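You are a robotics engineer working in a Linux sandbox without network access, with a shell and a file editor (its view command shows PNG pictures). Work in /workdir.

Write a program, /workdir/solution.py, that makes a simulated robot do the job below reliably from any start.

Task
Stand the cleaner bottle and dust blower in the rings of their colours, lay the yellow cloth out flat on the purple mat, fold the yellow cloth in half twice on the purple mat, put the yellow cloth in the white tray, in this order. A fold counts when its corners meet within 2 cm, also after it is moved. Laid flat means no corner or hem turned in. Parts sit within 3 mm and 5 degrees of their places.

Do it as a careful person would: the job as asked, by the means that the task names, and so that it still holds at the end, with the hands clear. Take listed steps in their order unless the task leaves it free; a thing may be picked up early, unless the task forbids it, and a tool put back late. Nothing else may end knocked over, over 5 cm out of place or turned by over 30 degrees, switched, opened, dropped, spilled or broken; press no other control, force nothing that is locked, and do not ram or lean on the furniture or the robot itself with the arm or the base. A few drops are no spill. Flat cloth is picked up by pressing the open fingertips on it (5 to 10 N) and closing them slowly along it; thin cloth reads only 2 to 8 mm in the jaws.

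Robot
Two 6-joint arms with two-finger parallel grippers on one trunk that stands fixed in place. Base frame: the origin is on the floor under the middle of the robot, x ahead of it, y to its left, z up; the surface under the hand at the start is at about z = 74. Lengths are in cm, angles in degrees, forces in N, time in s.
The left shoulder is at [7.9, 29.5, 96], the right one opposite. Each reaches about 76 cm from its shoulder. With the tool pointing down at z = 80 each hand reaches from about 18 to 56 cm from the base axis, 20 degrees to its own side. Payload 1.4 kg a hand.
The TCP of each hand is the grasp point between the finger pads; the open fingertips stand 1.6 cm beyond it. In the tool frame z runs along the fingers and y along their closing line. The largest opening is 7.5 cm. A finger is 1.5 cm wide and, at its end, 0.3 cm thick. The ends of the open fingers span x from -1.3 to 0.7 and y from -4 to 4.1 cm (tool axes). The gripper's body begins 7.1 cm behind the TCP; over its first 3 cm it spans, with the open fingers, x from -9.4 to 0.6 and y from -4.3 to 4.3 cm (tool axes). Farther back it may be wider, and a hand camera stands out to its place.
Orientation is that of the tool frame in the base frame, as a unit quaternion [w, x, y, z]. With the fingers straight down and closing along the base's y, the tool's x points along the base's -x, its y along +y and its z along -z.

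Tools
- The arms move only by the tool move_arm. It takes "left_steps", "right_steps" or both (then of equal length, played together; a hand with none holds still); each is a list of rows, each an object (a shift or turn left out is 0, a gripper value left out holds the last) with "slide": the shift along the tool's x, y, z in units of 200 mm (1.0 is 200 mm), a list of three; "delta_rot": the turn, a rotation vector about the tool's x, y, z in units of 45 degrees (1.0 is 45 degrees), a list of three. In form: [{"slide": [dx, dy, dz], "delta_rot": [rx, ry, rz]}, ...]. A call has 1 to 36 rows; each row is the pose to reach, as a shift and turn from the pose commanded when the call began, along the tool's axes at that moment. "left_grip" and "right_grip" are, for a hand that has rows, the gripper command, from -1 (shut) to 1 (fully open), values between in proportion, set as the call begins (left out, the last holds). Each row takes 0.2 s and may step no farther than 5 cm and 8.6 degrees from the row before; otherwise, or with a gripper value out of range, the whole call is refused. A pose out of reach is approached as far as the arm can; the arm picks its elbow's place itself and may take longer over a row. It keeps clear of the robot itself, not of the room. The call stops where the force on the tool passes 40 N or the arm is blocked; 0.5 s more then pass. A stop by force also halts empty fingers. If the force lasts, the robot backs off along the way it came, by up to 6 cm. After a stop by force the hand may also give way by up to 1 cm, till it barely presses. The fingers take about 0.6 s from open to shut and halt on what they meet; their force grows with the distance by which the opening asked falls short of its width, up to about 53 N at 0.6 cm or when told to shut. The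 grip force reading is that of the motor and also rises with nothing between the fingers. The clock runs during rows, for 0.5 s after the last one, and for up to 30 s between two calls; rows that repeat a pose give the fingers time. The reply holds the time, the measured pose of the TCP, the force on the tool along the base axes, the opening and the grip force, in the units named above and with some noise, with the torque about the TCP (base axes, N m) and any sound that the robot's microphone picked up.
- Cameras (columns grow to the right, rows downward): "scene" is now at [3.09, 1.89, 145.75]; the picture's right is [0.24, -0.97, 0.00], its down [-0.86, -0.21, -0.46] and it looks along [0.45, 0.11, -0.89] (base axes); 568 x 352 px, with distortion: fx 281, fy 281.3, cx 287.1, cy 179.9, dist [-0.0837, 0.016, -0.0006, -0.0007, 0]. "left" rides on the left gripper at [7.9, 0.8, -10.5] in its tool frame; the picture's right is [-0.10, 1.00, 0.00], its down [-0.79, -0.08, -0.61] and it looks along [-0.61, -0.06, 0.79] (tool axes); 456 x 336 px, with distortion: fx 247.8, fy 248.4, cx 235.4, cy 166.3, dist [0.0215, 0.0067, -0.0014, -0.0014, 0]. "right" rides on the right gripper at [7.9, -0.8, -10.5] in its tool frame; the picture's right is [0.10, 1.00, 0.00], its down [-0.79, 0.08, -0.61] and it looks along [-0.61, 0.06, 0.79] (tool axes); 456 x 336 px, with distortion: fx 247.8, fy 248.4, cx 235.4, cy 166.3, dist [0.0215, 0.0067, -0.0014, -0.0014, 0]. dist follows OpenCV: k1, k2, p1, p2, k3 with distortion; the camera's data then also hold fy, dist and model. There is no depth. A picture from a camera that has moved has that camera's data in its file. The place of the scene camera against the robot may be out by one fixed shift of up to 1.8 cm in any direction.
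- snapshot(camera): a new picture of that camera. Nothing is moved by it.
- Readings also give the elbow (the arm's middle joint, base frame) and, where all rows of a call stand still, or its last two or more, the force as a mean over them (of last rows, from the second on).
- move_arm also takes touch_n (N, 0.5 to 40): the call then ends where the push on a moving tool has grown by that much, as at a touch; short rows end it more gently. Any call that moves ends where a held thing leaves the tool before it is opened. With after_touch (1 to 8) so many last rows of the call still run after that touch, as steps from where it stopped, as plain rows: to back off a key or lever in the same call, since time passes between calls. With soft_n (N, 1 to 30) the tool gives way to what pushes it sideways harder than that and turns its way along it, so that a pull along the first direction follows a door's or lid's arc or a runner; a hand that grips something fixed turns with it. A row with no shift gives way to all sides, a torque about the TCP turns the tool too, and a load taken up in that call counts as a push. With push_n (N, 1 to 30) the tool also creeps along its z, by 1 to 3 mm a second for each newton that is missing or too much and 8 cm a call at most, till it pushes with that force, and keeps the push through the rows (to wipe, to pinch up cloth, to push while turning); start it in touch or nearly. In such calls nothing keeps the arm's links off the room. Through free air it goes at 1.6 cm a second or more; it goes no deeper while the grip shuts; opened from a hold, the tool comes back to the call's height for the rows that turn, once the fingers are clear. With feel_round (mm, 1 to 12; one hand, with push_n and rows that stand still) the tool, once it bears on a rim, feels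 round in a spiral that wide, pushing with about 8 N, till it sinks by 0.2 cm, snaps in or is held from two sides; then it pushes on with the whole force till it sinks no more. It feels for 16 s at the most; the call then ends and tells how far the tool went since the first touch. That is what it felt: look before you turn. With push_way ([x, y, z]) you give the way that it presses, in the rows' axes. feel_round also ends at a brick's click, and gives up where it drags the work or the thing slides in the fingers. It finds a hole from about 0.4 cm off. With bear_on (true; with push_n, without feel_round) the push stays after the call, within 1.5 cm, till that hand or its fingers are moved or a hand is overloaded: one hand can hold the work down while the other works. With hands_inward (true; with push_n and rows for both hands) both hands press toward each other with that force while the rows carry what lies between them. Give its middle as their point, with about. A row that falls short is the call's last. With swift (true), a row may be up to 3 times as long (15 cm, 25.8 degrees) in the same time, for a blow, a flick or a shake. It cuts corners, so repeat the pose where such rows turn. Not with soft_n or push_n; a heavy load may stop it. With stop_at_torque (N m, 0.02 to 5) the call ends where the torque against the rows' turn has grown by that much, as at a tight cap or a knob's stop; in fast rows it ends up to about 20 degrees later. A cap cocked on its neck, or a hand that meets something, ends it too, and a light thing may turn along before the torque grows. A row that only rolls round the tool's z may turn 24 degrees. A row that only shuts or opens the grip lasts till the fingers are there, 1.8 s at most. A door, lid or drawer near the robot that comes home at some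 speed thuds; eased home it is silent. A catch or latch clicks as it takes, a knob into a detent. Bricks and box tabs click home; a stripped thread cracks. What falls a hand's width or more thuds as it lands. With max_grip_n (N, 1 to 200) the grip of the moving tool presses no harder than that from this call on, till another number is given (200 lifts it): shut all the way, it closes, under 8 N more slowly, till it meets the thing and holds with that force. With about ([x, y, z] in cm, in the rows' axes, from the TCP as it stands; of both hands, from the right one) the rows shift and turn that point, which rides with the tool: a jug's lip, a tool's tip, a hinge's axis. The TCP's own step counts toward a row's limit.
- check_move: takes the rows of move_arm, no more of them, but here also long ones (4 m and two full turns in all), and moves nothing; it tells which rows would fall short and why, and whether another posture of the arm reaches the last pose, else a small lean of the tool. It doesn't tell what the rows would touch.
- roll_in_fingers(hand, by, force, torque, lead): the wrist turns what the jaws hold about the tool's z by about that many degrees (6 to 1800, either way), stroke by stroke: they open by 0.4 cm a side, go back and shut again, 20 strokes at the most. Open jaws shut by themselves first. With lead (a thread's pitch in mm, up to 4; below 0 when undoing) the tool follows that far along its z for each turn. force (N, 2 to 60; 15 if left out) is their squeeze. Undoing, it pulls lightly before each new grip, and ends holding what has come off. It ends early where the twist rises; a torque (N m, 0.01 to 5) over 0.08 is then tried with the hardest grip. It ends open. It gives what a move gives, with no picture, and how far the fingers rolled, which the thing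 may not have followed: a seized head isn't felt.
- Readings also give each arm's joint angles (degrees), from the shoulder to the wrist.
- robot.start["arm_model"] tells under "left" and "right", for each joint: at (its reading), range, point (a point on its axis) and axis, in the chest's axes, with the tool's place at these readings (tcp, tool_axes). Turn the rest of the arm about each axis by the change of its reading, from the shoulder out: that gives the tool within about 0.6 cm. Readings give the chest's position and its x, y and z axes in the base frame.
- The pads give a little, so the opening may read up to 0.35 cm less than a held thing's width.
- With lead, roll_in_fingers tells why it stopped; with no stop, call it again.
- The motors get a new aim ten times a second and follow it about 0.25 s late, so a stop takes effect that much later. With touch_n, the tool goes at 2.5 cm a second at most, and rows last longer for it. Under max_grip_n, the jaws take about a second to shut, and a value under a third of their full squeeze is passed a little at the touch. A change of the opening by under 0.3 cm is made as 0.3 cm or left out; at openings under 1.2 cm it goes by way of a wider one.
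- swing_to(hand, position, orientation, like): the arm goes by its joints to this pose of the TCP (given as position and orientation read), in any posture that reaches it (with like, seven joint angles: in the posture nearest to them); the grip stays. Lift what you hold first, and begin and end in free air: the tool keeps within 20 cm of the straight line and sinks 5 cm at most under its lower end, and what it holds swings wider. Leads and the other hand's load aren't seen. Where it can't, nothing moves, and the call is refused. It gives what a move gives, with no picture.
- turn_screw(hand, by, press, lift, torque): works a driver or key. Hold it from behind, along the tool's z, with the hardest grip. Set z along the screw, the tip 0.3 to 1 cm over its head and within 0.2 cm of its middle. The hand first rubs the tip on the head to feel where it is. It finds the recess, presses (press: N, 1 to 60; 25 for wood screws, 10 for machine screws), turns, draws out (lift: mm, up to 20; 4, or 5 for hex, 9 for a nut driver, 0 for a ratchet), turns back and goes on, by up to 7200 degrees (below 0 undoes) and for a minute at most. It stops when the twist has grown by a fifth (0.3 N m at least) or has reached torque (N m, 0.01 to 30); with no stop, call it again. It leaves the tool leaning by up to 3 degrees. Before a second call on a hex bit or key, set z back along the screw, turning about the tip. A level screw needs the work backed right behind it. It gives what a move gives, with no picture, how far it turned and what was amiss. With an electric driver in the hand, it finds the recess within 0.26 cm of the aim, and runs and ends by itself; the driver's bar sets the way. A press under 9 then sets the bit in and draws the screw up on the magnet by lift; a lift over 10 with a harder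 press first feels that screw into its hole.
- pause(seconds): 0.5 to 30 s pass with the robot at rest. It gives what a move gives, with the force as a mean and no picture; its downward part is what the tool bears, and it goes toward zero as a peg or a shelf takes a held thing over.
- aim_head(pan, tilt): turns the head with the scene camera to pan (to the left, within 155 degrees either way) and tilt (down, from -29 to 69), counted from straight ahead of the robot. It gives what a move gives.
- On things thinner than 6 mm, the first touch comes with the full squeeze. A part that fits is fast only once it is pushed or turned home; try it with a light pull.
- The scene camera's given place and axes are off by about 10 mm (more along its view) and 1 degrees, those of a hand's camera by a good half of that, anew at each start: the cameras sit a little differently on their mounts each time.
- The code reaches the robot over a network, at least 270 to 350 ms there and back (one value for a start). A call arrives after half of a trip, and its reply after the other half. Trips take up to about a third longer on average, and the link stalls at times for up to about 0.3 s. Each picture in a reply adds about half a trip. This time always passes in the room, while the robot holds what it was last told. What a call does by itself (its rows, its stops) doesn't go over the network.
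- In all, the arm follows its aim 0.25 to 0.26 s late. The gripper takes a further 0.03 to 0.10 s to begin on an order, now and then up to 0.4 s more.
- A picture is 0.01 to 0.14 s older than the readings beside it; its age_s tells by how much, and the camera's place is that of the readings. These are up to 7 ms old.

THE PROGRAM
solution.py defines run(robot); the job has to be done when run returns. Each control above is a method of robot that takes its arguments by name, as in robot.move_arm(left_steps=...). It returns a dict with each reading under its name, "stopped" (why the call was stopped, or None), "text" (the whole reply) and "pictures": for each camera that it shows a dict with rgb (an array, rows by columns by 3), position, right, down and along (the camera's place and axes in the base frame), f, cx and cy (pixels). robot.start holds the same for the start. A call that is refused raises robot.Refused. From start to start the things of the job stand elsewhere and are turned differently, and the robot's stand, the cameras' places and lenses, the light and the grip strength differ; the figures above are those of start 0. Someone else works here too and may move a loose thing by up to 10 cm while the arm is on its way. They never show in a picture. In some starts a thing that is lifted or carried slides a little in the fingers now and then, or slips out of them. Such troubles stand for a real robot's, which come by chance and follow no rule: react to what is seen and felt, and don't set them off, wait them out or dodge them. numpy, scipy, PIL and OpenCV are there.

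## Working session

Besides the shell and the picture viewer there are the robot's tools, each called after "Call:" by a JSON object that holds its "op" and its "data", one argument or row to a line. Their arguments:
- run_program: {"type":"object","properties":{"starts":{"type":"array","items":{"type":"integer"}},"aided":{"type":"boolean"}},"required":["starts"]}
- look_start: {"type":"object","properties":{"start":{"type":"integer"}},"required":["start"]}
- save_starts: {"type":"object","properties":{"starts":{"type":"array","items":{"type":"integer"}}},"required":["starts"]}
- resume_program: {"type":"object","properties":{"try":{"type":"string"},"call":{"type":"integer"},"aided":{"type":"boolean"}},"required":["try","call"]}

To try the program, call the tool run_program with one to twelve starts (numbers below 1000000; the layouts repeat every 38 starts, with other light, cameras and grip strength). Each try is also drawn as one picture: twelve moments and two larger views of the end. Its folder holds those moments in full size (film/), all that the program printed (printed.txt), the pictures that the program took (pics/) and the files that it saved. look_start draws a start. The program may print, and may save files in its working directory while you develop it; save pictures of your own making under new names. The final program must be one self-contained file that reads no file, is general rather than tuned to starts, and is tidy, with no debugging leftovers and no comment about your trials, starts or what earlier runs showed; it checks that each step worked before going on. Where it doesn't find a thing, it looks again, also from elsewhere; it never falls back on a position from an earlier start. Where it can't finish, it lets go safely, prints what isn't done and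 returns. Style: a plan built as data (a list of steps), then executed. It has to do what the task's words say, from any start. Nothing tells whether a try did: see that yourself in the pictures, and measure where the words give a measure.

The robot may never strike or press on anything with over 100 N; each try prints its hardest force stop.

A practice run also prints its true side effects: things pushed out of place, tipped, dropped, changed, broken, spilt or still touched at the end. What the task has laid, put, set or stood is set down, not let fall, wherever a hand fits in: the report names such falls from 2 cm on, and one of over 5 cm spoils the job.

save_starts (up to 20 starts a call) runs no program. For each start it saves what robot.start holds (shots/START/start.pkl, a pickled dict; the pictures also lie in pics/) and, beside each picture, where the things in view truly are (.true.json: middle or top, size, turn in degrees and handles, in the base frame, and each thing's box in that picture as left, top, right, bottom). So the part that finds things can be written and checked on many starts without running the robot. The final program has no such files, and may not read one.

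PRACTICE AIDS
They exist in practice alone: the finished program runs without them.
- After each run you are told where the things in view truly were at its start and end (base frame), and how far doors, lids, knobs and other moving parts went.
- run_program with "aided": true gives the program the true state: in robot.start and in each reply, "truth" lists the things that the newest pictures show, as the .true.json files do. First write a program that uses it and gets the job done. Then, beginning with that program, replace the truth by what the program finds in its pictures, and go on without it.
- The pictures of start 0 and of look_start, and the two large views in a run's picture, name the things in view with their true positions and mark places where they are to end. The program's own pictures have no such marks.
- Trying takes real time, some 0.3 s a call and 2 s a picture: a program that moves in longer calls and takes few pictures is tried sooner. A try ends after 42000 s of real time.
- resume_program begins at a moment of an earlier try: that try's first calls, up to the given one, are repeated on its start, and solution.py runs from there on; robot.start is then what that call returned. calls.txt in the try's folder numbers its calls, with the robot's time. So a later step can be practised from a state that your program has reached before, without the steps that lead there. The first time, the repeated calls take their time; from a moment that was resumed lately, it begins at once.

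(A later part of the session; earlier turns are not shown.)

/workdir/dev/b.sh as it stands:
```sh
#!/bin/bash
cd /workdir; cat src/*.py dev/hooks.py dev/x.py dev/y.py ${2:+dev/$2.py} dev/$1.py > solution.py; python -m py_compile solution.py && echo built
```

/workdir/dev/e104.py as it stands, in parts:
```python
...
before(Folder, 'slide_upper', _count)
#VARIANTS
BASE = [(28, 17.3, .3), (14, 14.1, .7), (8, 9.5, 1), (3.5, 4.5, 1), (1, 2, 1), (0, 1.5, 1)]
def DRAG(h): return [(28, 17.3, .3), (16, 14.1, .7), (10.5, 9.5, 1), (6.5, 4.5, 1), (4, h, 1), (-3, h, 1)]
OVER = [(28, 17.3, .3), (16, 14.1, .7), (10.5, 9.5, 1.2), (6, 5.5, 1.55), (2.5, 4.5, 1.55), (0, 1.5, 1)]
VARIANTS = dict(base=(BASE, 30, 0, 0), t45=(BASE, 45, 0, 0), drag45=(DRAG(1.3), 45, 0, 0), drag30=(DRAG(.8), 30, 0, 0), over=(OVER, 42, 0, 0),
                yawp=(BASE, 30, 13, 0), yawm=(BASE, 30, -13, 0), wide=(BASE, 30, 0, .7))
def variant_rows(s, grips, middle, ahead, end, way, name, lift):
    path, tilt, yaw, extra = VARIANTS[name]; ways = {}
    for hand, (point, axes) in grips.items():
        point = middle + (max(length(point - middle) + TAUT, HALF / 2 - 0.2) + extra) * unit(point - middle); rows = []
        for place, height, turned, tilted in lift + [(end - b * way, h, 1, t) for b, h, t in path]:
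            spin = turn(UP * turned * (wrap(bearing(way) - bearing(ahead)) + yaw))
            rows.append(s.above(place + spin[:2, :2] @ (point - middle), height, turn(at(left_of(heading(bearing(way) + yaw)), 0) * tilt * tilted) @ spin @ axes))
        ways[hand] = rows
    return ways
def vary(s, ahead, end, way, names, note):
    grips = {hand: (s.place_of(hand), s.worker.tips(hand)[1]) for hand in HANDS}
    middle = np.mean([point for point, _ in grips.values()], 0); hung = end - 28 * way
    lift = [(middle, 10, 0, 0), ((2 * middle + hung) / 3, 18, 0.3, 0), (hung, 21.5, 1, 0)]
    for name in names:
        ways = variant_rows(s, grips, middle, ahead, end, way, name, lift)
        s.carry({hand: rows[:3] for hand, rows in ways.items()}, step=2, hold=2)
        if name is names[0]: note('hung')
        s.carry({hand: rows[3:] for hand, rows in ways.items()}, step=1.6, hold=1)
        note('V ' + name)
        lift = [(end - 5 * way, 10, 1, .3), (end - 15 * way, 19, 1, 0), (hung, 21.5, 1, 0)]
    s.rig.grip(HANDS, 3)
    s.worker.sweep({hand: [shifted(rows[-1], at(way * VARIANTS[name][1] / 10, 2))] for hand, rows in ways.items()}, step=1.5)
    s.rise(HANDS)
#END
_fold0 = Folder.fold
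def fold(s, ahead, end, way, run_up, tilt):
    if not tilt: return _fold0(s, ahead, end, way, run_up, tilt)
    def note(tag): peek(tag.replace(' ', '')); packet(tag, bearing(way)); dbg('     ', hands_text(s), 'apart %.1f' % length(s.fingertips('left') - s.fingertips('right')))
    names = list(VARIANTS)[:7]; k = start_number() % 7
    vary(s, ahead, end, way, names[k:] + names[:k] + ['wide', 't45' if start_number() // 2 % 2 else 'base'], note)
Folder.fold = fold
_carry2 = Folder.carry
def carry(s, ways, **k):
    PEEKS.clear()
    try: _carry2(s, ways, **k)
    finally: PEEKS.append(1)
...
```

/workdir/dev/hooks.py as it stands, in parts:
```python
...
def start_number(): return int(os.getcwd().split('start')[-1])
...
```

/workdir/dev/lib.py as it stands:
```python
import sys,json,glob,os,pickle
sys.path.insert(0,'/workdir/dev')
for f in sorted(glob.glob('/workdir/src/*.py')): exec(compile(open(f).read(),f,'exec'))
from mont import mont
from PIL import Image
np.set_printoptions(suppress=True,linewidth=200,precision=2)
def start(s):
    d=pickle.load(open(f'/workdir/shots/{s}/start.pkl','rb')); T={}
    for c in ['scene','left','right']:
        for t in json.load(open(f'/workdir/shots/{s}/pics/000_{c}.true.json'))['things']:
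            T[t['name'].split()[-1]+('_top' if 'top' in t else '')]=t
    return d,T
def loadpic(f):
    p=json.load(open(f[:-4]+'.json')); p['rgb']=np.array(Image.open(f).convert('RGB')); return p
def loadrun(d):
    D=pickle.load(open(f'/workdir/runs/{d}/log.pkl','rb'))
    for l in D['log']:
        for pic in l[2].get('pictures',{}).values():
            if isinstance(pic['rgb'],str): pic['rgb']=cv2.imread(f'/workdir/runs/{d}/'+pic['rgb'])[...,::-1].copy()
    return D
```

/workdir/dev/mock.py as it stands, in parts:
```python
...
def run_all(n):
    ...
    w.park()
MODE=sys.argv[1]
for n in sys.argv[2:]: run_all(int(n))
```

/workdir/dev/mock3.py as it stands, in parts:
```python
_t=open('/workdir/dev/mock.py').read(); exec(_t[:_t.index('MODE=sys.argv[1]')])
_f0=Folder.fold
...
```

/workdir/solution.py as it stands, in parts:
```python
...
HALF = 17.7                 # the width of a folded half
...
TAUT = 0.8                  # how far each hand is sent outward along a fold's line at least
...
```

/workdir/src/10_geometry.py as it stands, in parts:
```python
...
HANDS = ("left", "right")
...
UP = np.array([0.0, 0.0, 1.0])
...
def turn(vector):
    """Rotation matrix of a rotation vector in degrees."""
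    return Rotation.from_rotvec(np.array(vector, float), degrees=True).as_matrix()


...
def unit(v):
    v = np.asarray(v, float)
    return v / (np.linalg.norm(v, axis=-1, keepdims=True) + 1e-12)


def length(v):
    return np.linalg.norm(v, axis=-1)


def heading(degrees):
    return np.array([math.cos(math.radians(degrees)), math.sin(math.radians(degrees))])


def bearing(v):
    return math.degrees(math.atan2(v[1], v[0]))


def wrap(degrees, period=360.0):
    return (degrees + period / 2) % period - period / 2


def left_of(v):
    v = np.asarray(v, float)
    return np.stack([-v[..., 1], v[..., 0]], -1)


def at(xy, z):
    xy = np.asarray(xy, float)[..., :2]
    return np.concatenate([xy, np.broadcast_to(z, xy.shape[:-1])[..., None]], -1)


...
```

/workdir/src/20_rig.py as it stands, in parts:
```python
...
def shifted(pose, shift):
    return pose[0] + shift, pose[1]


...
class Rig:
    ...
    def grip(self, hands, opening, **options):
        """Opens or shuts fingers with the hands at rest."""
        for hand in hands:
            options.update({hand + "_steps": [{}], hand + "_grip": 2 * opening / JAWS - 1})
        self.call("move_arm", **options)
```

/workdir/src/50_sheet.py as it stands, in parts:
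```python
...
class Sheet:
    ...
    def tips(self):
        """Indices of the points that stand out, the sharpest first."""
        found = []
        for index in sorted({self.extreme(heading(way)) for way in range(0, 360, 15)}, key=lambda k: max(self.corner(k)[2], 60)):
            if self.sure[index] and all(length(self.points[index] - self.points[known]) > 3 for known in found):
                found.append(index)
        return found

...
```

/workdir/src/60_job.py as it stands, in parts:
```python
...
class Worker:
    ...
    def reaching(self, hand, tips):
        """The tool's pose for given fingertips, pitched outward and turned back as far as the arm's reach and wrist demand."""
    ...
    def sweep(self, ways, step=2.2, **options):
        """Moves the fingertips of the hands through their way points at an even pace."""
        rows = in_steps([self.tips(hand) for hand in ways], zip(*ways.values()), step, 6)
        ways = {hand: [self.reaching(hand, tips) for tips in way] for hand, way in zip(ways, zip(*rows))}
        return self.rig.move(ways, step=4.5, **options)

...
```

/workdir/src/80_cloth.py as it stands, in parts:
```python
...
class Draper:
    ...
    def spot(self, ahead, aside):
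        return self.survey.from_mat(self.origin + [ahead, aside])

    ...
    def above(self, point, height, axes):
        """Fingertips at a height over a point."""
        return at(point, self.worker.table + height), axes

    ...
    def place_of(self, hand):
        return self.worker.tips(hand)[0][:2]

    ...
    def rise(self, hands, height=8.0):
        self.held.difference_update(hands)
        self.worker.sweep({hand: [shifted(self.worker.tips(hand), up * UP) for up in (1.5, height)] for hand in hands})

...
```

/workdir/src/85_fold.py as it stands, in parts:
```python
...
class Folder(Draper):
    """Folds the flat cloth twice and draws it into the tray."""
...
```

```bash
cd /workdir && python - <<'E'
p='dev/e104.py'; s=open(p).read()
a,b=s.index('#VARIANTS'),s.index('#END')
s=s[:a]+'''#VARIANTS
def PATH(run, t0, t1, drag=0, h=1.5, over=0):
    k = (run - drag) / 28
    rows = [(run, 17.3 - t0 / 60, t0 + .3 * (t1 - t0)), (drag + 14 * k ** .5, 14.1, t0 + .7 * (t1 - t0)), (drag + 8 * k ** .5, 9.5, t1 + over / 2), (drag + 3.5 * k ** .5, 4.5, t1 + over)]
    return [(run, 21.5, t0)] + rows + ([(drag + 1, h + .5, t1)] if not over else [(2, 4, t1 + over)]) + [(0, h, t1)]
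# way, end x, path, yaw, extra span
VARIANTS = dict(base=(145, 39, PATH(28, 0, 30), 0, 0), w165=(165, 41, PATH(24, 32, 32), 0, 0), w180t45=(180, 41, PATH(27, 45, 45), 0, 0),
                eq145=(145, 39, PATH(24, 40, 30), 0, 0), w180t0=(180, 33, PATH(25, 5, 5), 0, 0), drag=(180, 41, PATH(28, 45, 45, 6, 1.2), 0, 0),
                over=(180, 42, PATH(27, 45, 45, 3, 1.5, 18), 0, 0), yawp=(175, 39, PATH(25, 30, 30), 13, 0), yawm=(180, 39, PATH(25, 30, 30), -13, 0),
                wide=(165, 41, PATH(24, 32, 32), 0, .7))
def variant_rows(s, grips, middle, ahead, name, lift):
    way, x, path, yaw, extra = VARIANTS[name]; ways = {}
    way, end = heading(s.survey.mat_yaw + way), s.spot(x, min(s.robot_line + 8 - (way - 145) / 7, s.tray_side - 21))
    spin = wrap(bearing(way) - bearing(ahead)) + yaw; hung = end - path[0][0] * way
    if lift is None: lift = [(middle, 10, 0, 0), ((2 * middle + hung) / 3, 18, .3 * spin, .5 * path[0][2])]
    else: lift = [(lift[0] + .2 * (hung - lift[0]), 10, lift[1], .5 * lift[2]), (lift[0] + .55 * (hung - lift[0]), 19, lift[1], .7 * path[0][2])]
    for hand, (point, axes) in grips.items():
        point = middle + (max(length(point - middle) + TAUT, HALF / 2 - 0.2) + extra) * unit(point - middle); rows = []
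        for place, height, turned, tilt in lift + [(end - b * way, h, spin, t) for b, h, t in path]:
            R = turn(UP * turned)
            rows.append(s.above(place + R[:2, :2] @ (point - middle), height, R @ turn(at(left_of(ahead), 0) * tilt) @ axes))
        ways[hand] = rows
    return ways, (end, spin, path[-1][2]), way
def vary(s, ahead, names, note):
    grips = {hand: (s.place_of(hand), s.worker.tips(hand)[1]) for hand in HANDS}
    middle, lift = np.mean([point for point, _ in grips.values()], 0), None
    for name in names:
        ways, lift, way = variant_rows(s, grips, middle, ahead, name, lift)
        s.carry({hand: rows[:3] for hand, rows in ways.items()}, step=2, hold=2)
        note('hung ' + name, way, ways)
        s.carry({hand: rows[3:] for hand, rows in ways.items()}, step=1.6, hold=1)
        note('V ' + name, way, None)
    s.rig.grip(HANDS, 3)
    s.worker.sweep({hand: [shifted(rows[-1], at(way * 3, 2))] for hand, rows in ways.items()}, step=1.5)
    s.rise(HANDS)
    globals()['SECOND_WAY'] = VARIANTS[name][0]
'''+s[b:]
s=s.replace("def note(tag):","def note(tag, way, ways):").replace("names = list(VARIANTS)[:7]; k = start_number() % 7","names = list(VARIANTS)[1:9]; k = start_number() % 8")
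s=s.replace("vary(s, ahead, end, way, names[k:] + names[:k] + ['wide', 't45' if start_number() // 2 % 2 else 'base'], note)","vary(s, ahead, names[k:] + names[:k] + ['base', 'wide', 'w165' if start_number() // 2 % 2 else 'eq145'], note)")
open(p,'w').write(s)
E
cat > dev/mock2.py <<'E'
_t=open('/workdir/dev/mock.py').read(); exec(_t[:_t.index('MODE=sys.argv[1]')])
_t=open("/workdir/dev/e104.py").read(); exec(_t[_t.index("#VARIANTS"):_t.index("#END")]); _f0=Folder.fold
def fold(s,a,e,w,r,t):
    if not t: return _f0(s,a,e,w,r,t)
    def note(tag,way,ways):
        if ways: print(tag,{h[0]:[int(np.degrees(np.arccos(min(1,s.worker.reaching(h,t)[1][:,2]@t[1][:,2])))) for t in rows] for h,rows in ways.items()})
    vary(s,a,list(VARIANTS),note)
Folder.fold=fold; MODE='F'
for n in sys.argv[1:]: run_all(int(n))
E
python dev/mock2.py 5 27 2 2>&1 | grep -v match_hems | cut -c1-200
```

```text
start 5 mat [59.6  3.6] tray [-14.   38.3]
   reach True [41, 41]
   flat True
   side 0.6
   side 0.6
   fold1 ok 160s
hung base {'l': [1, 17, 45, 33, 0, 0, 0, 0, 0], 'r': [0, 0, 0, 0, 0, 0, 0, 0, 0]}
hung w165 {'l': [0, 0, 4, 0, 0, 0, 0, 0, 0], 'r': [0, 0, 0, 0, 0, 0, 0, 0, 0]}
hung w180t45 {'l': [0, 0, 0, 0, 0, 0, 0, 0, 0], 'r': [0, 0, 0, 0, 0, 0, 0, 0, 0]}
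hung eq145 {'l': [0, 0, 0, 0, 0, 0, 0, 0, 0], 'r': [0, 0, 0, 0, 0, 0, 0, 0, 0]}
hung w180t0 {'l': [0, 10, 10, 6, 0, 0, 0, 0, 0], 'r': [0, 0, 8, 5, 0, 0, 0, 0, 0]}
hung drag {'l': [0, 0, 0, 0, 0, 0, 0, 0, 0], 'r': [0, 0, 0, 0, 0, 0, 0, 0, 0]}
hung over {'l': [0, 0, 0, 0, 0, 0, 0, 0, 0], 'r': [0, 0, 0, 0, 0, 0, 0, 0, 0]}
hung yawp {'l': [0, 0, 0, 0, 0, 0, 0, 0, 0], 'r': [0, 0, 1, 0, 0, 0, 0, 0, 0]}
hung yawm {'l': [0, 0, 3, 0, 0, 0, 0, 0, 0], 'r': [0, 0, 0, 0, 0, 0, 0, 0, 0]}
hung wide {'l': [0, 0, 4, 0, 0, 0, 0, 0, 0], 'r': [0, 0, 0, 0, 0, 0, 0, 0, 0]}
   fold2 ok 185s
     grip<draw_into_tray<step {'left free': '-0.6@0/1'}
     draw_into_tray<step {'left free': '-0.5@0/6'}
   tray ok 44s
start 27 mat [54.6 -6.4] tray [-14.   38.3]
   reach True [42, 40]
   flat True
   side 0.6
   side 0.6
   fold1 ok 162s
hung base {'l': [2, 24, 67, 57, 4, 0, 0, 0, 0], 'r': [0, 0, 0, 0, 0, 0, 0, 0, 0]}
hung w165 {'l': [0, 9, 11, 7, 0, 0, 0, 0, 0], 'r': [0, 0, 0, 0, 0, 0, 0, 0, 0]}
     vary<fold<fold<fold_twice<step {'left free': '-0.3@24/26'}
hung w180t45 {'l': [0, 0, 0, 0, 0, 0, 0, 0, 0], 'r': [0, 0, 0, 0, 0, 0, 0, 0, 0]}
     vary<fold<fold<fold_twice<step {'left free': '-0.7@26/28'}
hung eq145 {'l': [0, 0, 16, 15, 0, 0, 0, 0, 0], 'r': [0, 0, 0, 0, 0, 0, 0, 0, 0]}
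hung w180t0 {'l': [0, 17, 7, 3, 0, 0, 0, 0, 0], 'r': [0, 0, 6, 2, 0, 0, 0, 0, 0]}
hung drag {'l': [0, 0, 0, 0, 0, 0, 0, 0, 0], 'r': [0, 0, 0, 0, 0, 0, 0, 0, 0]}
     vary<fold<fold<fold_twice<step {'left free': '-0.8@27/29'}
hung over {'l': [0, 0, 0, 0, 0, 0, 0, 0, 0], 'r': [0, 0, 0, 0, 0, 0, 0, 0, 0]}
     vary<fold<fold<fold_twice<step {'left free': '-0.7@27/29', 'right slack': '-0.3@24/29'}
hung yawp {'l': [0, 0, 0, 0, 0, 0, 0, 0, 0], 'r': [0, 0, 0, 0, 0, 0, 0, 0, 0]}
hung yawm {'l': [0, 0, 7, 3, 0, 0, 0, 0, 0], 'r': [0, 0, 0, 0, 0, 0, 0, 0, 0]}
     vary<fold<fold<fold_twice<step {'left free': '-0.2@24/26'}
hung wide {'l': [0, 0, 11, 7, 0, 0, 0, 0, 0], 'r': [0, 0, 0, 0, 0, 0, 0, 0, 0]}
     vary<fold<fold<fold_twice<step {'left free': '-0.6@24/26'}
     grip<vary<fold<fold<fold_twice<step {'left free': '-1.4@0/1'}
     vary<fold<fold<fold_twice<step {'left free': '-0.7@0/3'}
   fold2 ok 184s
     hover<scoop<g<draw_into_tray<step {'left free': '-0.9@15/17'}
     press<scoop<g<draw_into_tray<step {'left free': '-0.0@0/1'}
     press<scoop<g<draw_into_tray<step {'left free': '-0.0@2/3'}
     bear_down<settle<press<scoop<g<draw_into_tray<step {'left free': '-0.0@0/4'}
     bear_down<settle<press<scoop<g<draw_into_tray<step {'left free': '-0.0@0/4'}
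     grip<draw_into_tray<step {'left free': '-0.8@0/1'}
     draw_into_tray<step {'left free': '-0.8@0/6'}
   tray ok 46s
start 2 mat [49.6  8.6] tray [-14.   38.3]
   reach True [40, 42]
   flat True
   side 0.6
   side 0.6
   fold1 ok 158s
hung base {'l': [0, 19, 54, 43, 0, 0, 0, 0, 0], 'r': [0, 0, 0, 0, 0, 0, 0, 0, 0]}
hung w165 {'l': [0, 6, 7, 3, 0, 0, 0, 0, 0], 'r': [0, 0, 0, 0, 0, 0, 0, 0, 0]}
hung w180t45 {'l': [0, 0, 0, 0, 0, 0, 0, 0, 0], 'r': [0, 0, 0, 0, 0, 0, 0, 0, 0]}
hung eq145 {'l': [0, 0, 9, 8, 0, 0, 0, 0, 0], 'r': [0, 0, 0, 0, 0, 0, 0, 0, 0]}
hung w180t0 {'l': [0, 15, 5, 1, 0, 0, 0, 0, 0], 'r': [0, 0, 8, 5, 0, 0, 0, 0, 0]}
hung drag {'l': [0, 0, 0, 0, 0, 0, 0, 0, 0], 'r': [0, 0, 0, 0, 0, 0, 0, 0, 0]}
hung over {'l': [0, 0, 0, 0, 0, 0, 0, 0, 0], 'r': [0, 0, 0, 0, 0, 0, 0, 0, 0]}
hung yawp {'l': [0, 0, 0, 0, 0, 0, 0, 0, 0], 'r': [0, 0, 1, 0, 0, 0, 0, 0, 0]}
hung yawm {'l': [0, 0, 6, 2, 0, 0, 0, 0, 0], 'r': [0, 0, 0, 0, 0, 0, 0, 0, 0]}
hung wide {'l': [0, 0, 7, 4, 0, 0, 0, 0, 0], 'r': [0, 0, 0, 0, 0, 0, 0, 0, 0]}
   fold2 ok 183s
     hover<scoop<g<draw_into_tray<step {'left free': '-0.8@18/20'}
     draw_into_tray<step {'left free': '-0.5@20/36'}
     grip<draw_into_tray<step {'left free': '-0.7@0/1'}
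     draw_into_tray<step {'left free': '-0.6@0/6'}
   tray ok 47s
```

```bash
cd /workdir && for s in 17 19; do echo "-- $s"; grep -E "flat\?|<stretched>|<smoothed>" runs/150_start$s/dbg.txt | tail -14 | cut -c1-230; done; grep -B4 "do not get at" runs/150_start{6,30,4}/dbg.txt | cut -c10-250
```

```text
-- 17
[623]    flat? False share 0.96 ang [107. 114.  89.  99.] tipsides [33.5 34.9 34.4 35.3] sides [33.5 35.4 33.4 36. ] ragged 1.6 blunt [0.7 0.1 0.1 0.4] mid [46.6 -1.8] yaw -1
[662]   <stretched> t=1537 open 0.97 top 1.2 (23.6 -16.3 1.0) (57.2 -16.8 0.1) (60.2 16.7 0.6) (26.6 19.0 0.1) sides [33.6 33.6 33.7 35.4]
[662]    flat? False share 0.99 ang [109. 138.  95.  95.] tipsides [33.3 35.3 33.5 35.1] sides [35.5 35.8 34.2 35.4] ragged 1.1 blunt [0.8 1.7 0.6 0.1] mid [42.4  0.3] yaw -3
[673]   <smoothed> t=1558 open 0.97 top 1.2 (23.6 -16.3 1.0) (56.7 -16.3 0.1) (60.2 16.7 0.6) (26.6 19.0 0.1) sides [33.1 33.1 33.7 35.4]
[673]    flat? False share 0.98 ang [109. 140.  95.  95.] tipsides [33.4 34.6 33.5 35.1] sides [35.5 35.4 34.3 35.5] ragged 1.2 blunt [0.9 1.8 0.6 0.1] mid [42.4  0.3] yaw -3
[693]   <stretched> t=1593 open 0.99 top 1.0 (25.7 -17.0 1.0) (59.3 -18.0 0.1) (62.5 15.6 0.6) (27.6 18.1 0.1) sides [33.6 33.7 35.  35.2]
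[693]    flat? False share 1.00 ang [111. 137.  95.  96.] tipsides [33.7 35.  34.8 34.8] sides [35.6 36.  35.  35.6] ragged 1.0 blunt [0.7 1.6 0.3 0.2] mid [44.1 -0.4] yaw -2
[716]   <stretched> t=1637 open 1.00 top 0.8 (26.0 -18.0 0.8) (59.8 -18.0 0.1) (62.5 15.6 0.6) (27.5 17.5 0.1) sides [33.8 33.7 35.  35.6]
[716]    flat? False share 1.01 ang [108. 130.  97.  95.] tipsides [34.9 33.9 34.6 35.5] sides [35.9 35.8 35.  35.7] ragged 0.9 blunt [0.7 1.4 0.4 0.2] mid [44.2 -0.6] yaw -1
[737]   <stretched> t=1677 open 1.00 top 0.9 (25.8 -17.2 0.9) (59.5 -17.8 0.1) (63.1 15.8 0.4) (27.7 18.3 0.1) sides [33.7 33.8 35.5 35.6]
[737]    flat? False share 1.01 ang [108. 134.  99. 100.] tipsides [33.8 35.  35.1 35.3] sides [35.6 35.7 35.5 35.8] ragged 0.9 blunt [0.6 1.4 0.3 0.3] mid [44.3 -0.2] yaw -2
[759]   <stretched> t=1712 open 0.99 top 0.9 (23.8 -16.3 0.9) (57.5 -18.2 0.1) (62.3 15.0 0.5) (27.3 19.1 0.1) sides [33.7 33.5 35.2 35.5]
[759]    flat? False share 1.00 ang [107. 136.  96.  96.] tipsides [33.7 34.8 34.9 35.3] sides [35.5 35.3 35.4 35.8] ragged 1.0 blunt [0.6 1.4 0.3 0.1] mid [43.1 -0.3] yaw -5
[760]    flat? False share 1.00 ang [107. 136.  95.  95.] tipsides [33.7 34.6 34.9 35.5] sides [35.5 35.4 35.4 35.8] ragged 1.0 blunt [0.6 1.4 0.3 0.1] mid [43.1 -0.3] yaw -5
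-- 19
[562]    flat? False share 0.66 ang [100. 101. 102. 141.] tipsides [21.7 34.6 21.9 35.2] sides [22.1 34.9 24.6 36.5] ragged 1.9 blunt [0.4 0.1 0.5 2.7] mid [36.1  0. ] yaw -1
[582]   <stretched> t=1232 open 0.99 top 1.4 (25.2 -14.1 0.4) (60.2 -14.8 1.4) (61.6 20.7 0.1) (26.7 19.3 0.1) sides [35.  35.6 34.9 33.4]
[582]    flat? False share 0.99 ang [ 98.  99. 101. 131.] tipsides [34.9 35.  34.2 33.8] sides [35.2 35.6 35.1 35.3] ragged 1.1 blunt [0.3 0.2 0.4 1.7] mid [43.7 -1.1] yaw -3
[601]   <stretched> t=1265 open 0.99 top 1.4 (24.6 -13.7 0.4) (59.2 -13.6 1.4) (60.2 21.7 0.1) (26.2 20.3 0.1) sides [34.6 35.4 34.  34. ]
[601]    flat? False share 0.99 ang [ 97. 100.  99. 128.] tipsides [34.6 35.  33.5 35.2] sides [34.8 35.4 35.1 35.5] ragged 0.9 blunt [0.2 0.2 0.3 1.3] mid [42.7 -0.1] yaw -2
[612]   <smoothed> t=1284 open 0.99 top 1.4 (24.6 -13.7 0.4) (59.2 -13.6 1.4) (60.2 21.7 0.1) (26.4 20.1 0.1) sides [34.6 35.4 33.8 33.8]
[612]    flat? False share 0.98 ang [ 97.  98.  99. 126.] tipsides [34.8 35.  33.5 34.8] sides [34.8 35.6 35.1 35.1] ragged 0.9 blunt [0.1 0.2 0.4 1.4] mid [42.6 -0.2] yaw -2
[634]   <stretched> t=1329 open 1.00 top 1.4 (23.7 -12.4 0.1) (58.8 -13.4 1.4) (60.5 21.7 0.1) (26.4 21.7 0.1) sides [35.1 35.2 34.1 34.1]
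[634]    flat? False share 1.00 ang [ 98. 101. 101. 129.] tipsides [34.9 34.7 34.9 34. ] sides [35.1 35.3 35.6 35.6] ragged 1.0 blunt [0.3 0.3 0.3 1.5] mid [42.3  0.4] yaw -3
[654]   <stretched> t=1364 open 1.00 top 1.5 (24.4 -12.7 0.2) (59.5 -14.1 1.5) (61.3 21.4 0.1) (27.2 21.3 0.1) sides [35.2 35.6 34.1 34.1]
[654]    flat? False share 1.00 ang [100.  99. 102. 130.] tipsides [35.3 35.  34.8 33.8] sides [35.4 35.6 35.4 35.4] ragged 0.9 blunt [0.3 0.1 0.4 1.4] mid [43.1  0. ] yaw -3
[693]   <stretched> t=1454 open 0.59 top 2.5 (58.8 -5.2 0.7) (40.9 -8.3 0.2) (27.6 23.0 0.4) (47.2 26.7 1.1) sides [18.1 34.  20.  33.9]
[693]    flat? False share 0.57 ang [102.  95. 127. 107.] tipsides [18.6 34.  21.5 35.2] sides [18.5 34.8 21.9 36.3] ragged 1.3 blunt [0.1 0.3 1.  0.5] mid [44.5  4.7] yaw 19
[717]    flat? False share 0.21 ang [114. 108. 107.  93.] tipsides [13.8 21.3 13.8 15. ] sides [16.2 23.4 12.9 16. ] ragged 2.1 blunt [0.2 2.3 0.6 0.7] mid [ 43.9 -23.9] yaw -3
start6/dbg.txt-[545] -- stretch [2, 1] done t=1196
start6/dbg.txt-[547]   <stretched> t=1201 open 0.75 top 3.5 (65.5 16.7 0.1) (64.3 -17.2 0.5) (32.8 -9.5 1.0) (44.7 23.2 1.1) sides [33.9 32.4 34.8 21.8]
start6/dbg.txt-[547]    flat? False share 0.76 ang [108. 100. 130. 110.] tipsides [31.7 33.6 21.4 34.8] sides [32.9 36.5 20.2 36.1] ragged 1.7 blunt [1.3 1.8 0.2 0.6] mid [51.2  2.9] yaw -9
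start6/dbg.txt-[549]    REACH left hand  row 19 (row 19: the arm would meet the other arm; short by 2.4 cm and 3.0 degrees)
start6/dbg.txt:[549]   !! SETBACK the hands do not get at the yellow cloth hover<stretch<g<g

start30/dbg.txt-[235] -- stretch [2, 1] done t=518
start30/dbg.txt-[237]   <stretched> t=524 open 0.81 top 2.9 (43.0 -27.6 0.4) (61.7 -20.2 0.1) (64.9 14.2 0.1) (30.4 5.8 0.1) sides [20.1 34.6 35.5 35.7]
start30/dbg.txt-[237]    flat? False share 0.81 ang [103. 111. 101.  97.] tipsides [21.7 34.7 34.8 35.1] sides [22.1 36.5 35.8 36.2] ragged 1.5 blunt [0.5 0.2 2.2 0.7] mid [50.3 -2.5] yaw 9
start30/dbg.txt-[239]    REACH right hand row 6 (row 6: the arm would meet the other arm; short by 0.4 cm and 0.0 degrees)
start30/dbg.txt:[239]   !! SETBACK the hands do not get at the yellow cloth hover<stretch<g<g

start4/dbg.txt-[457]    pinched left [43.2 15. ] yaw -85 lean 8 gap 0.20 right [ 46.4 -14.9] yaw 95 lean 8 gap 0.20
start4/dbg.txt-[457] -- lay (-1.00, 8.80, False) t=1055
start4/dbg.txt-[465]   <zed> t=1079 open 0.52 top 3.9 (61.5 16.7 0.1) (56.0 -17.6 0.2) (41.1 -12.2 0.5) (42.5 20.3 1.1) sides [34.8 15.8 32.6 19.4]
start4/dbg.txt-[467]    REACH right hand row 13 (row 13: joint 4 at its end (1 is at the shoulder); short by 0.3 cm and 5.0 degrees)
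start4/dbg.txt:[467]   !! SETBACK the hands do not get at the yellow cloth hover<stretch<g<g
```

```bash
cd /workdir && bash dev/b.sh e104 && mkdir -p old/v17 && cp src/*.py old/v17/ && python - <<'E'
import os; os.makedirs('/tmp/x_start3',exist_ok=True); os.chdir('/tmp/x_start3'); exec(open('/workdir/solution.py').read()); print('loads')
E
```

```text
built
loads
```

Call:
{"op": "run_program", "data": {
  "starts": [1,2,3,5,8,10,12,15,16,21,22,23],
  "aided": true
}}

```text
start 1: the program ran to its end; ended at 952 s after 416 calls; force stops 0; side effects: none; picture: runs/151_start1/film.png
truly, at the start (base frame, cm): blue screen cleaner bottle middle [46.8, 6.0, 81.2], turned 112.0 degrees; red dust blower middle [38.6, 17.0, 80.4], turned -73.0 degrees; yellow cloth middle [43.0, -30.8, 75.8], its own corners [[37.9, -27.2, 74.1], [36.4, -37.6, 74.4], [53.3, -30.5, 74.1], [43.7, -23.0, 74.1]], 26% lying open; purple mat top [49.6, -1.4, 74.0], turned -90.0 degrees; white tray top [31.8, 36.9, 74.4], turned -90.0 degrees; white tray middle [35.6, 36.9, 75.8], turned -90.0 degrees; red-taped hard disk middle [32.6, 64.8, 79.6], turned -90.0 degrees; disk holder middle [32.6, 64.8, 75.6], turned -90.0 degrees; hard disk middle [32.6, 78.2, 80.4], turned -90.0 degrees; blue hold-down bar middle [32.6, 84.8, 86.1], turned -90.0 degrees; disk dock middle [32.6, 84.8, 80.7], turned -90.0 degrees
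truly, at the end (base frame, cm): blue screen cleaner bottle middle [48.1, 42.0, 81.6], turned 149.0 degrees; red dust blower middle [48.1, 31.9, 80.8], turned -51.0 degrees; yellow cloth middle [31.6, 37.6, 74.8], its own corners [[22.9, 30.2, 76.5], [23.9, 28.9, 74.7], [22.7, 29.1, 74.5], [23.0, 30.3, 74.5]], 27% lying open; purple mat top [49.6, -1.4, 74.0], turned -90.0 degrees; white tray top [31.8, 36.9, 74.4], turned -90.0 degrees; white tray middle [35.6, 36.9, 75.8], turned -90.0 degrees; red-taped hard disk middle [32.6, 64.8, 79.6], turned -90.0 degrees; disk holder middle [32.6, 64.8, 75.6], turned -90.0 degrees; hard disk middle [32.6, 78.2, 80.4], turned -90.0 degrees

start 2: the program ran to its end; ended at 871 s after 394 calls; force stops 0; side effects: none; picture: runs/151_start2/film.png
truly, at the start (base frame, cm): blue screen cleaner bottle middle [45.7, 18.4, 81.2], turned -124.0 degrees; red dust blower middle [41.2, 10.5, 80.4], turned -105.0 degrees; yellow cloth middle [36.3, -31.6, 75.8], its own corners [[31.9, -27.4, 74.1], [27.0, -36.3, 75.2], [46.6, -33.2, 74.1], [37.3, -23.3, 74.1]], 25% lying open; purple mat top [49.6, 8.6, 74.0], turned -90.0 degrees; white tray top [31.8, 46.9, 74.4], turned -90.0 degrees; white tray middle [35.6, 46.9, 75.8], turned -90.0 degrees; red-taped hard disk middle [32.6, 74.8, 79.6], turned -90.0 degrees; disk holder middle [32.6, 74.8, 75.6], turned -90.0 degrees
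truly, at the end (base frame, cm): blue screen cleaner bottle middle [48.0, 52.0, 81.6], turned -21.0 degrees; red dust blower middle [48.1, 42.1, 80.8], turned -61.0 degrees; yellow cloth middle [49.0, 3.7, 74.5], its own corners [[57.3, -5.3, 74.5], [54.1, -7.2, 74.1], [60.0, -1.0, 74.1], [60.0, -1.7, 74.2]], 30% lying open; purple mat top [49.6, 8.6, 74.0], turned -90.0 degrees; white tray top [31.8, 46.9, 74.4], turned -90.0 degrees; white tray middle [35.6, 46.9, 75.8], turned -90.0 degrees
Once more, since the yellow cloth did not come along: lay the yellow cloth flat on the mat.
Stopped: time cap. Not done: lay the yellow cloth flat on the mat; fold the yellow cloth in half; fold the yellow cloth in half again; put the yellow cloth in the tray.

start 3: the program ran to its end; ended at 812 s after 380 calls; force stops 0; side effects: none; picture: runs/151_start3/film.png
truly, at the start (base frame, cm): blue screen cleaner bottle middle [47.9, 4.4, 81.2], turned 11.0 degrees; red dust blower middle [39.9, 13.2, 80.4], turned -119.0 degrees; yellow cloth middle [41.8, -27.1, 75.7], its own corners [[37.3, -22.7, 74.1], [34.2, -32.4, 74.1], [46.9, -29.4, 74.5], [43.5, -18.8, 74.1]], 26% lying open; purple mat top [49.6, 3.6, 74.0], turned -90.0 degrees; white tray top [31.8, 41.9, 74.4], turned -90.0 degrees; white tray middle [35.6, 41.9, 75.8], turned -90.0 degrees
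truly, at the end (base frame, cm): blue screen cleaner bottle middle [47.9, 46.8, 81.6], turned 49.0 degrees; red dust blower middle [48.0, 36.9, 80.8], turned -54.0 degrees; yellow cloth middle [32.4, 42.9, 74.9], its own corners [[24.2, 32.9, 74.5], [24.4, 34.9, 74.6], [25.1, 35.5, 74.5], [24.2, 34.2, 75.0]], 28% lying open; purple mat top [49.6, 3.6, 74.0], turned -90.0 degrees; white tray top [31.8, 41.9, 74.4], turned -90.0 degrees; white tray middle [35.6, 41.9, 75.8], turned -90.0 degrees; red-taped hard disk middle [32.6, 69.8, 79.6], turned -90.0 degrees; disk holder middle [32.6, 69.8, 75.6], turned -90.0 degrees

start 5: the program ran to its end; ended at 1156 s after 501 calls; force stops 0; side effects: none; picture: runs/151_start5/film.png
truly, at the start (base frame, cm): blue screen cleaner bottle middle [48.3, 19.9, 81.2], turned -175.0 degrees; red dust blower middle [52.3, 8.8, 80.4], turned -170.0 degrees; yellow cloth middle [49.4, -29.5, 75.9], its own corners [[48.5, -23.5, 74.1], [39.0, -29.7, 74.3], [54.5, -33.4, 74.1], [53.4, -23.1, 75.4]], 24% lying open; purple mat top [59.6, 3.6, 74.0], turned -90.0 degrees; white tray top [41.8, 41.9, 74.4], turned -90.0 degrees; white tray middle [45.6, 41.9, 75.8], turned -90.0 degrees; red-taped hard disk middle [42.6, 69.8, 79.6], turned -90.0 degrees; disk holder middle [42.6, 69.8, 75.6], turned -90.0 degrees; hard disk middle [42.6, 83.2, 80.4], turned -90.0 degrees
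truly, at the end (base frame, cm): blue screen cleaner bottle middle [58.0, 46.9, 81.6], turned -144.0 degrees; red dust blower middle [58.0, 37.1, 80.8], turned -137.0 degrees; yellow cloth middle [41.3, 42.4, 74.9], its own corners [[33.3, 34.8, 74.5], [32.6, 35.5, 75.9], [32.3, 34.4, 76.0], [32.4, 34.7, 75.6]], 26% lying open; purple mat top [59.6, 3.6, 74.0], turned -90.0 degrees; white tray top [41.8, 41.9, 74.4], turned -90.0 degrees; white tray middle [45.6, 41.9, 75.8], turned -90.0 degrees; red-taped hard disk middle [42.6, 69.8, 79.6], turned -90.0 degrees; disk holder middle [42.6, 69.8, 75.6], turned -90.0 degrees

start 8: the program ran to its end; ended at 832 s after 390 calls; force stops 0; side effects: none; picture: runs/151_start8/film.png
truly, at the start (base frame, cm): blue screen cleaner bottle middle [37.3, 6.0, 81.2], turned -162.0 degrees; red dust blower middle [41.3, 19.5, 80.4], turned -7.0 degrees; yellow cloth middle [39.0, -26.7, 75.8], its own corners [[33.2, -24.3, 74.1], [33.0, -34.9, 74.1], [47.1, -24.6, 74.1], [37.1, -18.3, 74.4]], 30% lying open; purple mat top [54.6, 8.6, 74.0], turned -90.0 degrees; white tray top [36.8, 46.9, 74.4], turned -90.0 degrees; white tray middle [40.6, 46.9, 75.8], turned -90.0 degrees
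truly, at the end (base frame, cm): blue screen cleaner bottle middle [52.9, 51.7, 81.6], turned -101.0 degrees; red dust blower middle [53.2, 41.9, 80.8], turned 22.0 degrees; yellow cloth middle [36.8, 48.2, 74.8], its own corners [[29.9, 37.9, 75.9], [30.5, 41.4, 75.0], [28.5, 40.0, 74.7], [27.8, 40.5, 75.4]], 28% lying open; purple mat top [54.6, 8.6, 74.0], turned -90.0 degrees; white tray top [36.8, 46.9, 74.4], turned -90.0 degrees; white tray middle [40.6, 46.9, 75.8], turned -90.0 degrees; disk holder middle [37.6, 74.8, 75.6], turned -90.0 degrees

start 10: the program ran to its end; ended at 997 s after 476 calls; force stops 0; side effects: none; picture: runs/151_start10/film.png
truly, at the start (base frame, cm): blue screen cleaner bottle middle [44.1, 12.5, 81.2], turned 177.0 degrees; red dust blower middle [30.5, 4.4, 80.4], turned -28.0 degrees; yellow cloth middle [37.2, -32.0, 75.9], its own corners [[34.8, -26.1, 74.1], [27.2, -32.1, 74.5], [42.1, -36.5, 74.1], [40.3, -25.6, 74.1]], 25% lying open; purple mat top [49.6, 3.6, 74.0], turned -90.0 degrees; white tray top [31.8, 41.9, 74.4], turned -90.0 degrees; white tray middle [35.6, 41.9, 75.8], turned -90.0 degrees; red-taped hard disk middle [32.6, 69.8, 79.6], turned -90.0 degrees; disk holder middle [32.6, 69.8, 75.6], turned -90.0 degrees
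truly, at the end (base frame, cm): blue screen cleaner bottle middle [48.2, 47.0, 81.6], turned -131.0 degrees; red dust blower middle [48.0, 36.9, 80.8], turned 41.0 degrees; yellow cloth middle [48.7, 1.5, 74.5], its own corners [[55.4, -8.6, 74.8], [54.9, -7.1, 76.1], [55.7, -7.3, 74.1], [55.9, -8.7, 74.1]], 26% lying open; purple mat top [49.6, 3.6, 74.0], turned -90.0 degrees; white tray top [31.8, 41.9, 74.4], turned -90.0 degrees; white tray middle [35.6, 41.9, 75.8], turned -90.0 degrees; red-taped hard disk middle [32.6, 69.8, 79.6], turned -90.0 degrees; disk holder middle [32.6, 69.8, 75.6], turned -90.0 degrees
Once more, since the yellow cloth did not come along: lay the yellow cloth flat on the mat.
Stopped: time cap. Not done: lay the yellow cloth flat on the mat; fold the yellow cloth in half; fold the yellow cloth in half again; put the yellow cloth in the tray.

start 12: the program ran to its end; ended at 902 s after 415 calls; force stops 0; side effects: none; picture: runs/151_start12/film.png
truly, at the start (base frame, cm): blue screen cleaner bottle middle [56.1, 5.6, 81.2], turned -9.0 degrees; red dust blower middle [31.3, 10.8, 80.4], turned -28.0 degrees; yellow cloth middle [50.2, -32.2, 75.8], its own corners [[45.2, -29.0, 74.1], [43.9, -39.7, 74.2], [57.2, -31.7, 74.1], [50.3, -22.8, 74.2]], 27% lying open; purple mat top [54.6, 3.6, 74.0], turned -90.0 degrees; white tray top [36.8, 41.9, 74.4], turned -90.0 degrees; white tray middle [40.6, 41.9, 75.8], turned -90.0 degrees
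truly, at the end (base frame, cm): blue screen cleaner bottle middle [53.1, 46.9, 81.6], turned 39.0 degrees; red dust blower middle [53.0, 37.0, 80.8], turned 38.0 degrees; yellow cloth middle [42.9, 3.7, 74.7], its own corners [[44.5, -7.4, 74.2], [44.6, -7.5, 74.6], [40.7, -7.4, 74.1], [42.2, -5.1, 74.5]], 25% lying open; purple mat top [54.6, 3.6, 74.0], turned -90.0 degrees; white tray top [36.8, 41.9, 74.4], turned -90.0 degrees; white tray middle [40.6, 41.9, 75.8], turned -90.0 degrees; red-taped hard disk middle [37.6, 69.8, 79.6], turned -90.0 degrees; disk holder middle [37.6, 69.8, 75.6], turned -90.0 degrees
Once more, since the yellow cloth does not lie folded twice on the mat: lay the yellow cloth flat on the mat.
Stopped: time cap. Not done: lay the yellow cloth flat on the mat; fold the yellow cloth in half; fold the yellow cloth in half again; put the yellow cloth in the tray.

start 15: the program ran to its end; ended at 733 s after 322 calls; force stops 0; side effects: none; picture: runs/151_start15/film.png
truly, at the start (base frame, cm): blue screen cleaner bottle middle [34.6, 6.7, 81.2], turned 166.0 degrees; red dust blower middle [48.5, 23.0, 80.4], turned -149.0 degrees; yellow cloth middle [43.8, -31.4, 75.9], its own corners [[38.5, -28.1, 74.1], [37.3, -38.5, 74.1], [50.0, -32.6, 75.0], [43.6, -22.2, 74.1]], 25% lying open; purple mat top [49.6, 3.6, 74.0], turned -90.0 degrees; white tray top [31.8, 41.9, 74.4], turned -90.0 degrees; white tray middle [35.6, 41.9, 75.8], turned -90.0 degrees; red-taped hard disk middle [32.6, 69.8, 79.6], turned -90.0 degrees; disk holder middle [32.6, 69.8, 75.6], turned -90.0 degrees
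truly, at the end (base frame, cm): blue screen cleaner bottle middle [48.0, 46.9, 81.6], turned -132.0 degrees; red dust blower middle [47.9, 36.8, 80.8], turned -131.0 degrees; yellow cloth middle [43.9, 1.4, 74.2], its own corners [[27.1, -17.5, 74.3], [26.4, 16.3, 76.5], [60.5, 19.4, 74.9], [62.0, -15.1, 75.4]], 96% lying open; purple mat top [49.6, 3.6, 74.0], turned -90.0 degrees; white tray top [31.8, 41.9, 74.4], turned -90.0 degrees; white tray middle [35.6, 41.9, 75.8], turned -90.0 degrees; red-taped hard disk middle [32.6, 69.8, 79.6], turned -90.0 degrees; disk holder middle [32.6, 69.8, 75.6], turned -90.0 degrees
Stopped: time cap. Not done: lay the yellow cloth flat on the mat; fold the yellow cloth in half; fold the yellow cloth in half again; put the yellow cloth in the tray.

start 16: the program ran to its end; ended at 788 s after 356 calls; force stops 0; side effects: none; picture: runs/151_start16/film.png
truly, at the start (base frame, cm): blue screen cleaner bottle middle [39.9, -1.8, 81.2], turned -45.0 degrees; red dust blower middle [50.0, 15.9, 80.4], turned 114.0 degrees; yellow cloth middle [48.2, -30.5, 75.7], its own corners [[42.0, -26.9, 74.1], [42.2, -38.4, 74.1], [56.0, -29.6, 74.1], [46.7, -22.1, 74.4]], 28% lying open; purple mat top [49.6, 3.6, 74.0], turned -90.0 degrees; white tray top [31.8, 41.9, 74.4], turned -90.0 degrees; white tray middle [35.6, 41.9, 75.8], turned -90.0 degrees; red-taped hard disk middle [32.6, 69.8, 79.6], turned -90.0 degrees; disk holder middle [32.6, 69.8, 75.6], turned -90.0 degrees
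truly, at the end (base frame, cm): blue screen cleaner bottle middle [48.0, 47.1, 81.6], turned 21.0 degrees; red dust blower middle [48.1, 37.0, 80.8], turned 172.0 degrees; yellow cloth middle [49.6, 6.9, 74.9], its own corners [[67.0, 10.5, 75.2], [60.1, 12.1, 74.1], [45.3, -7.9, 74.1], [45.5, -7.8, 74.2]], 35% lying open; purple mat top [49.6, 3.6, 74.0], turned -90.0 degrees; white tray top [31.8, 41.9, 74.4], turned -90.0 degrees; white tray middle [35.6, 41.9, 75.8], turned -90.0 degrees; red-taped hard disk middle [32.6, 69.8, 79.6], turned -90.0 degrees; disk holder middle [32.6, 69.8, 75.6], turned -90.0 degrees
Once more, since the yellow cloth does not lie folded twice on the mat: lay the yellow cloth flat on the mat.
Stopped: time cap. Not done: lay the yellow cloth flat on the mat; fold the yellow cloth in half; fold the yellow cloth in half again; put the yellow cloth in the tray.

start 21: the program ran to its end; ended at 769 s after 397 calls; force stops 0; side effects: none; picture: runs/151_start21/film.png
truly, at the start (base frame, cm): blue screen cleaner bottle middle [41.0, 13.5, 81.2], turned -9.0 degrees; red dust blower middle [52.7, 16.5, 80.4], turned 133.0 degrees; yellow cloth middle [47.1, -31.4, 75.6], its own corners [[43.0, -27.0, 74.1], [39.8, -37.8, 74.1], [54.7, -30.5, 74.1], [50.8, -23.4, 74.2]], 24% lying open; purple mat top [59.6, 3.6, 74.0], turned -90.0 degrees; white tray top [41.8, 41.9, 74.4], turned -90.0 degrees; white tray middle [45.6, 41.9, 75.8], turned -90.0 degrees
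truly, at the end (base frame, cm): blue screen cleaner bottle middle [58.1, 46.8, 81.6], turned 28.0 degrees; red dust blower middle [57.9, 36.8, 80.8], turned 158.0 degrees; yellow cloth middle [50.5, 8.5, 75.4], its own corners [[48.4, -2.4, 74.1], [48.7, -1.3, 74.3], [39.5, 7.9, 75.1], [41.5, 7.2, 74.1]], 22% lying open; purple mat top [59.6, 3.6, 74.0], turned -90.0 degrees; white tray top [41.8, 41.9, 74.4], turned -90.0 degrees; white tray middle [45.6, 41.9, 75.8], turned -90.0 degrees; red-taped hard disk middle [42.6, 69.8, 79.6], turned -90.0 degrees; disk holder middle [42.6, 69.8, 75.6], turned -90.0 degrees
Once more, since the yellow cloth did not come along: lay the yellow cloth flat on the mat.
Stopped: time cap. Not done: lay the yellow cloth flat on the mat; fold the yellow cloth in half; fold the yellow cloth in half again; put the yellow cloth in the tray.

start 22: the program ran to its end; ended at 673 s after 283 calls; force stops 0; side effects: none; picture: runs/151_start22/film.png
truly, at the start (base frame, cm): blue screen cleaner bottle middle [49.5, 16.3, 81.2], turned -19.0 degrees; red dust blower middle [48.7, 8.2, 80.4], turned 113.0 degrees; yellow cloth middle [48.3, -28.3, 75.8], its own corners [[43.3, -25.4, 74.1], [41.0, -35.6, 74.2], [57.3, -26.9, 74.1], [46.2, -17.7, 75.0]], 29% lying open; white tray top [36.8, 46.9, 74.4], turned -90.0 degrees; white tray middle [40.6, 46.9, 75.8], turned -90.0 degrees
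truly, at the end (base frame, cm): blue screen cleaner bottle middle [53.0, 51.8, 81.6], turned 69.0 degrees; red dust blower middle [52.9, 41.8, 80.8], turned 155.0 degrees; yellow cloth middle [52.8, 7.9, 74.5], its own corners [[44.7, 28.8, 74.1], [32.9, -2.3, 75.5], [63.4, -14.9, 74.9], [55.9, 17.4, 74.9]], 74% lying open; purple mat top [54.6, 8.6, 74.0], turned -90.0 degrees; white tray top [36.8, 46.9, 74.4], turned -90.0 degrees; white tray middle [40.6, 46.9, 75.8], turned -90.0 degrees; disk holder middle [37.6, 74.8, 75.6], turned -90.0 degrees
Stopped: time cap. Not done: lay the yellow cloth flat on the mat; fold the yellow cloth in half; fold the yellow cloth in half again; put the yellow cloth in the tray.

start 23: the program ran to its end; ended at 860 s after 384 calls; force stops 0; side effects: none; picture: runs/151_start23/film.png
truly, at the start (base frame, cm): blue screen cleaner bottle middle [52.5, 6.9, 81.2], turned 78.0 degrees; red dust blower middle [49.1, 22.0, 80.4], turned -136.0 degrees; yellow cloth middle [43.1, -33.1, 75.8], its own corners [[39.4, -27.8, 74.1], [34.2, -37.2, 74.2], [51.4, -34.9, 74.1], [43.7, -25.6, 74.3]], 26% lying open; purple mat top [49.6, 3.6, 74.0], turned -90.0 degrees; white tray top [31.8, 41.9, 74.4], turned -90.0 degrees; red-taped hard disk middle [32.6, 69.8, 79.6], turned -90.0 degrees; white tray middle [35.6, 41.9, 75.8], turned -90.0 degrees; disk holder middle [32.6, 69.8, 75.6], turned -90.0 degrees; disk dock middle [32.6, 89.8, 80.7], turned -90.0 degrees
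truly, at the end (base frame, cm): blue screen cleaner bottle middle [48.0, 46.9, 81.6], turned 126.0 degrees; red dust blower middle [48.1, 37.0, 80.8], turned -102.0 degrees; yellow cloth middle [32.9, 42.9, 75.0], its own corners [[23.3, 34.1, 75.0], [24.9, 35.5, 75.4], [26.9, 35.2, 74.5], [24.1, 34.4, 74.5]], 26% lying open; purple mat top [49.6, 3.6, 74.0], turned -90.0 degrees; white tray top [31.8, 41.9, 74.4], turned -90.0 degrees; white tray middle [35.6, 41.9, 75.8], turned -90.0 degrees; red-taped hard disk middle [32.6, 69.8, 79.6], turned -90.0 degrees; disk holder middle [32.6, 69.8, 75.6], turned -90.0 degrees
```

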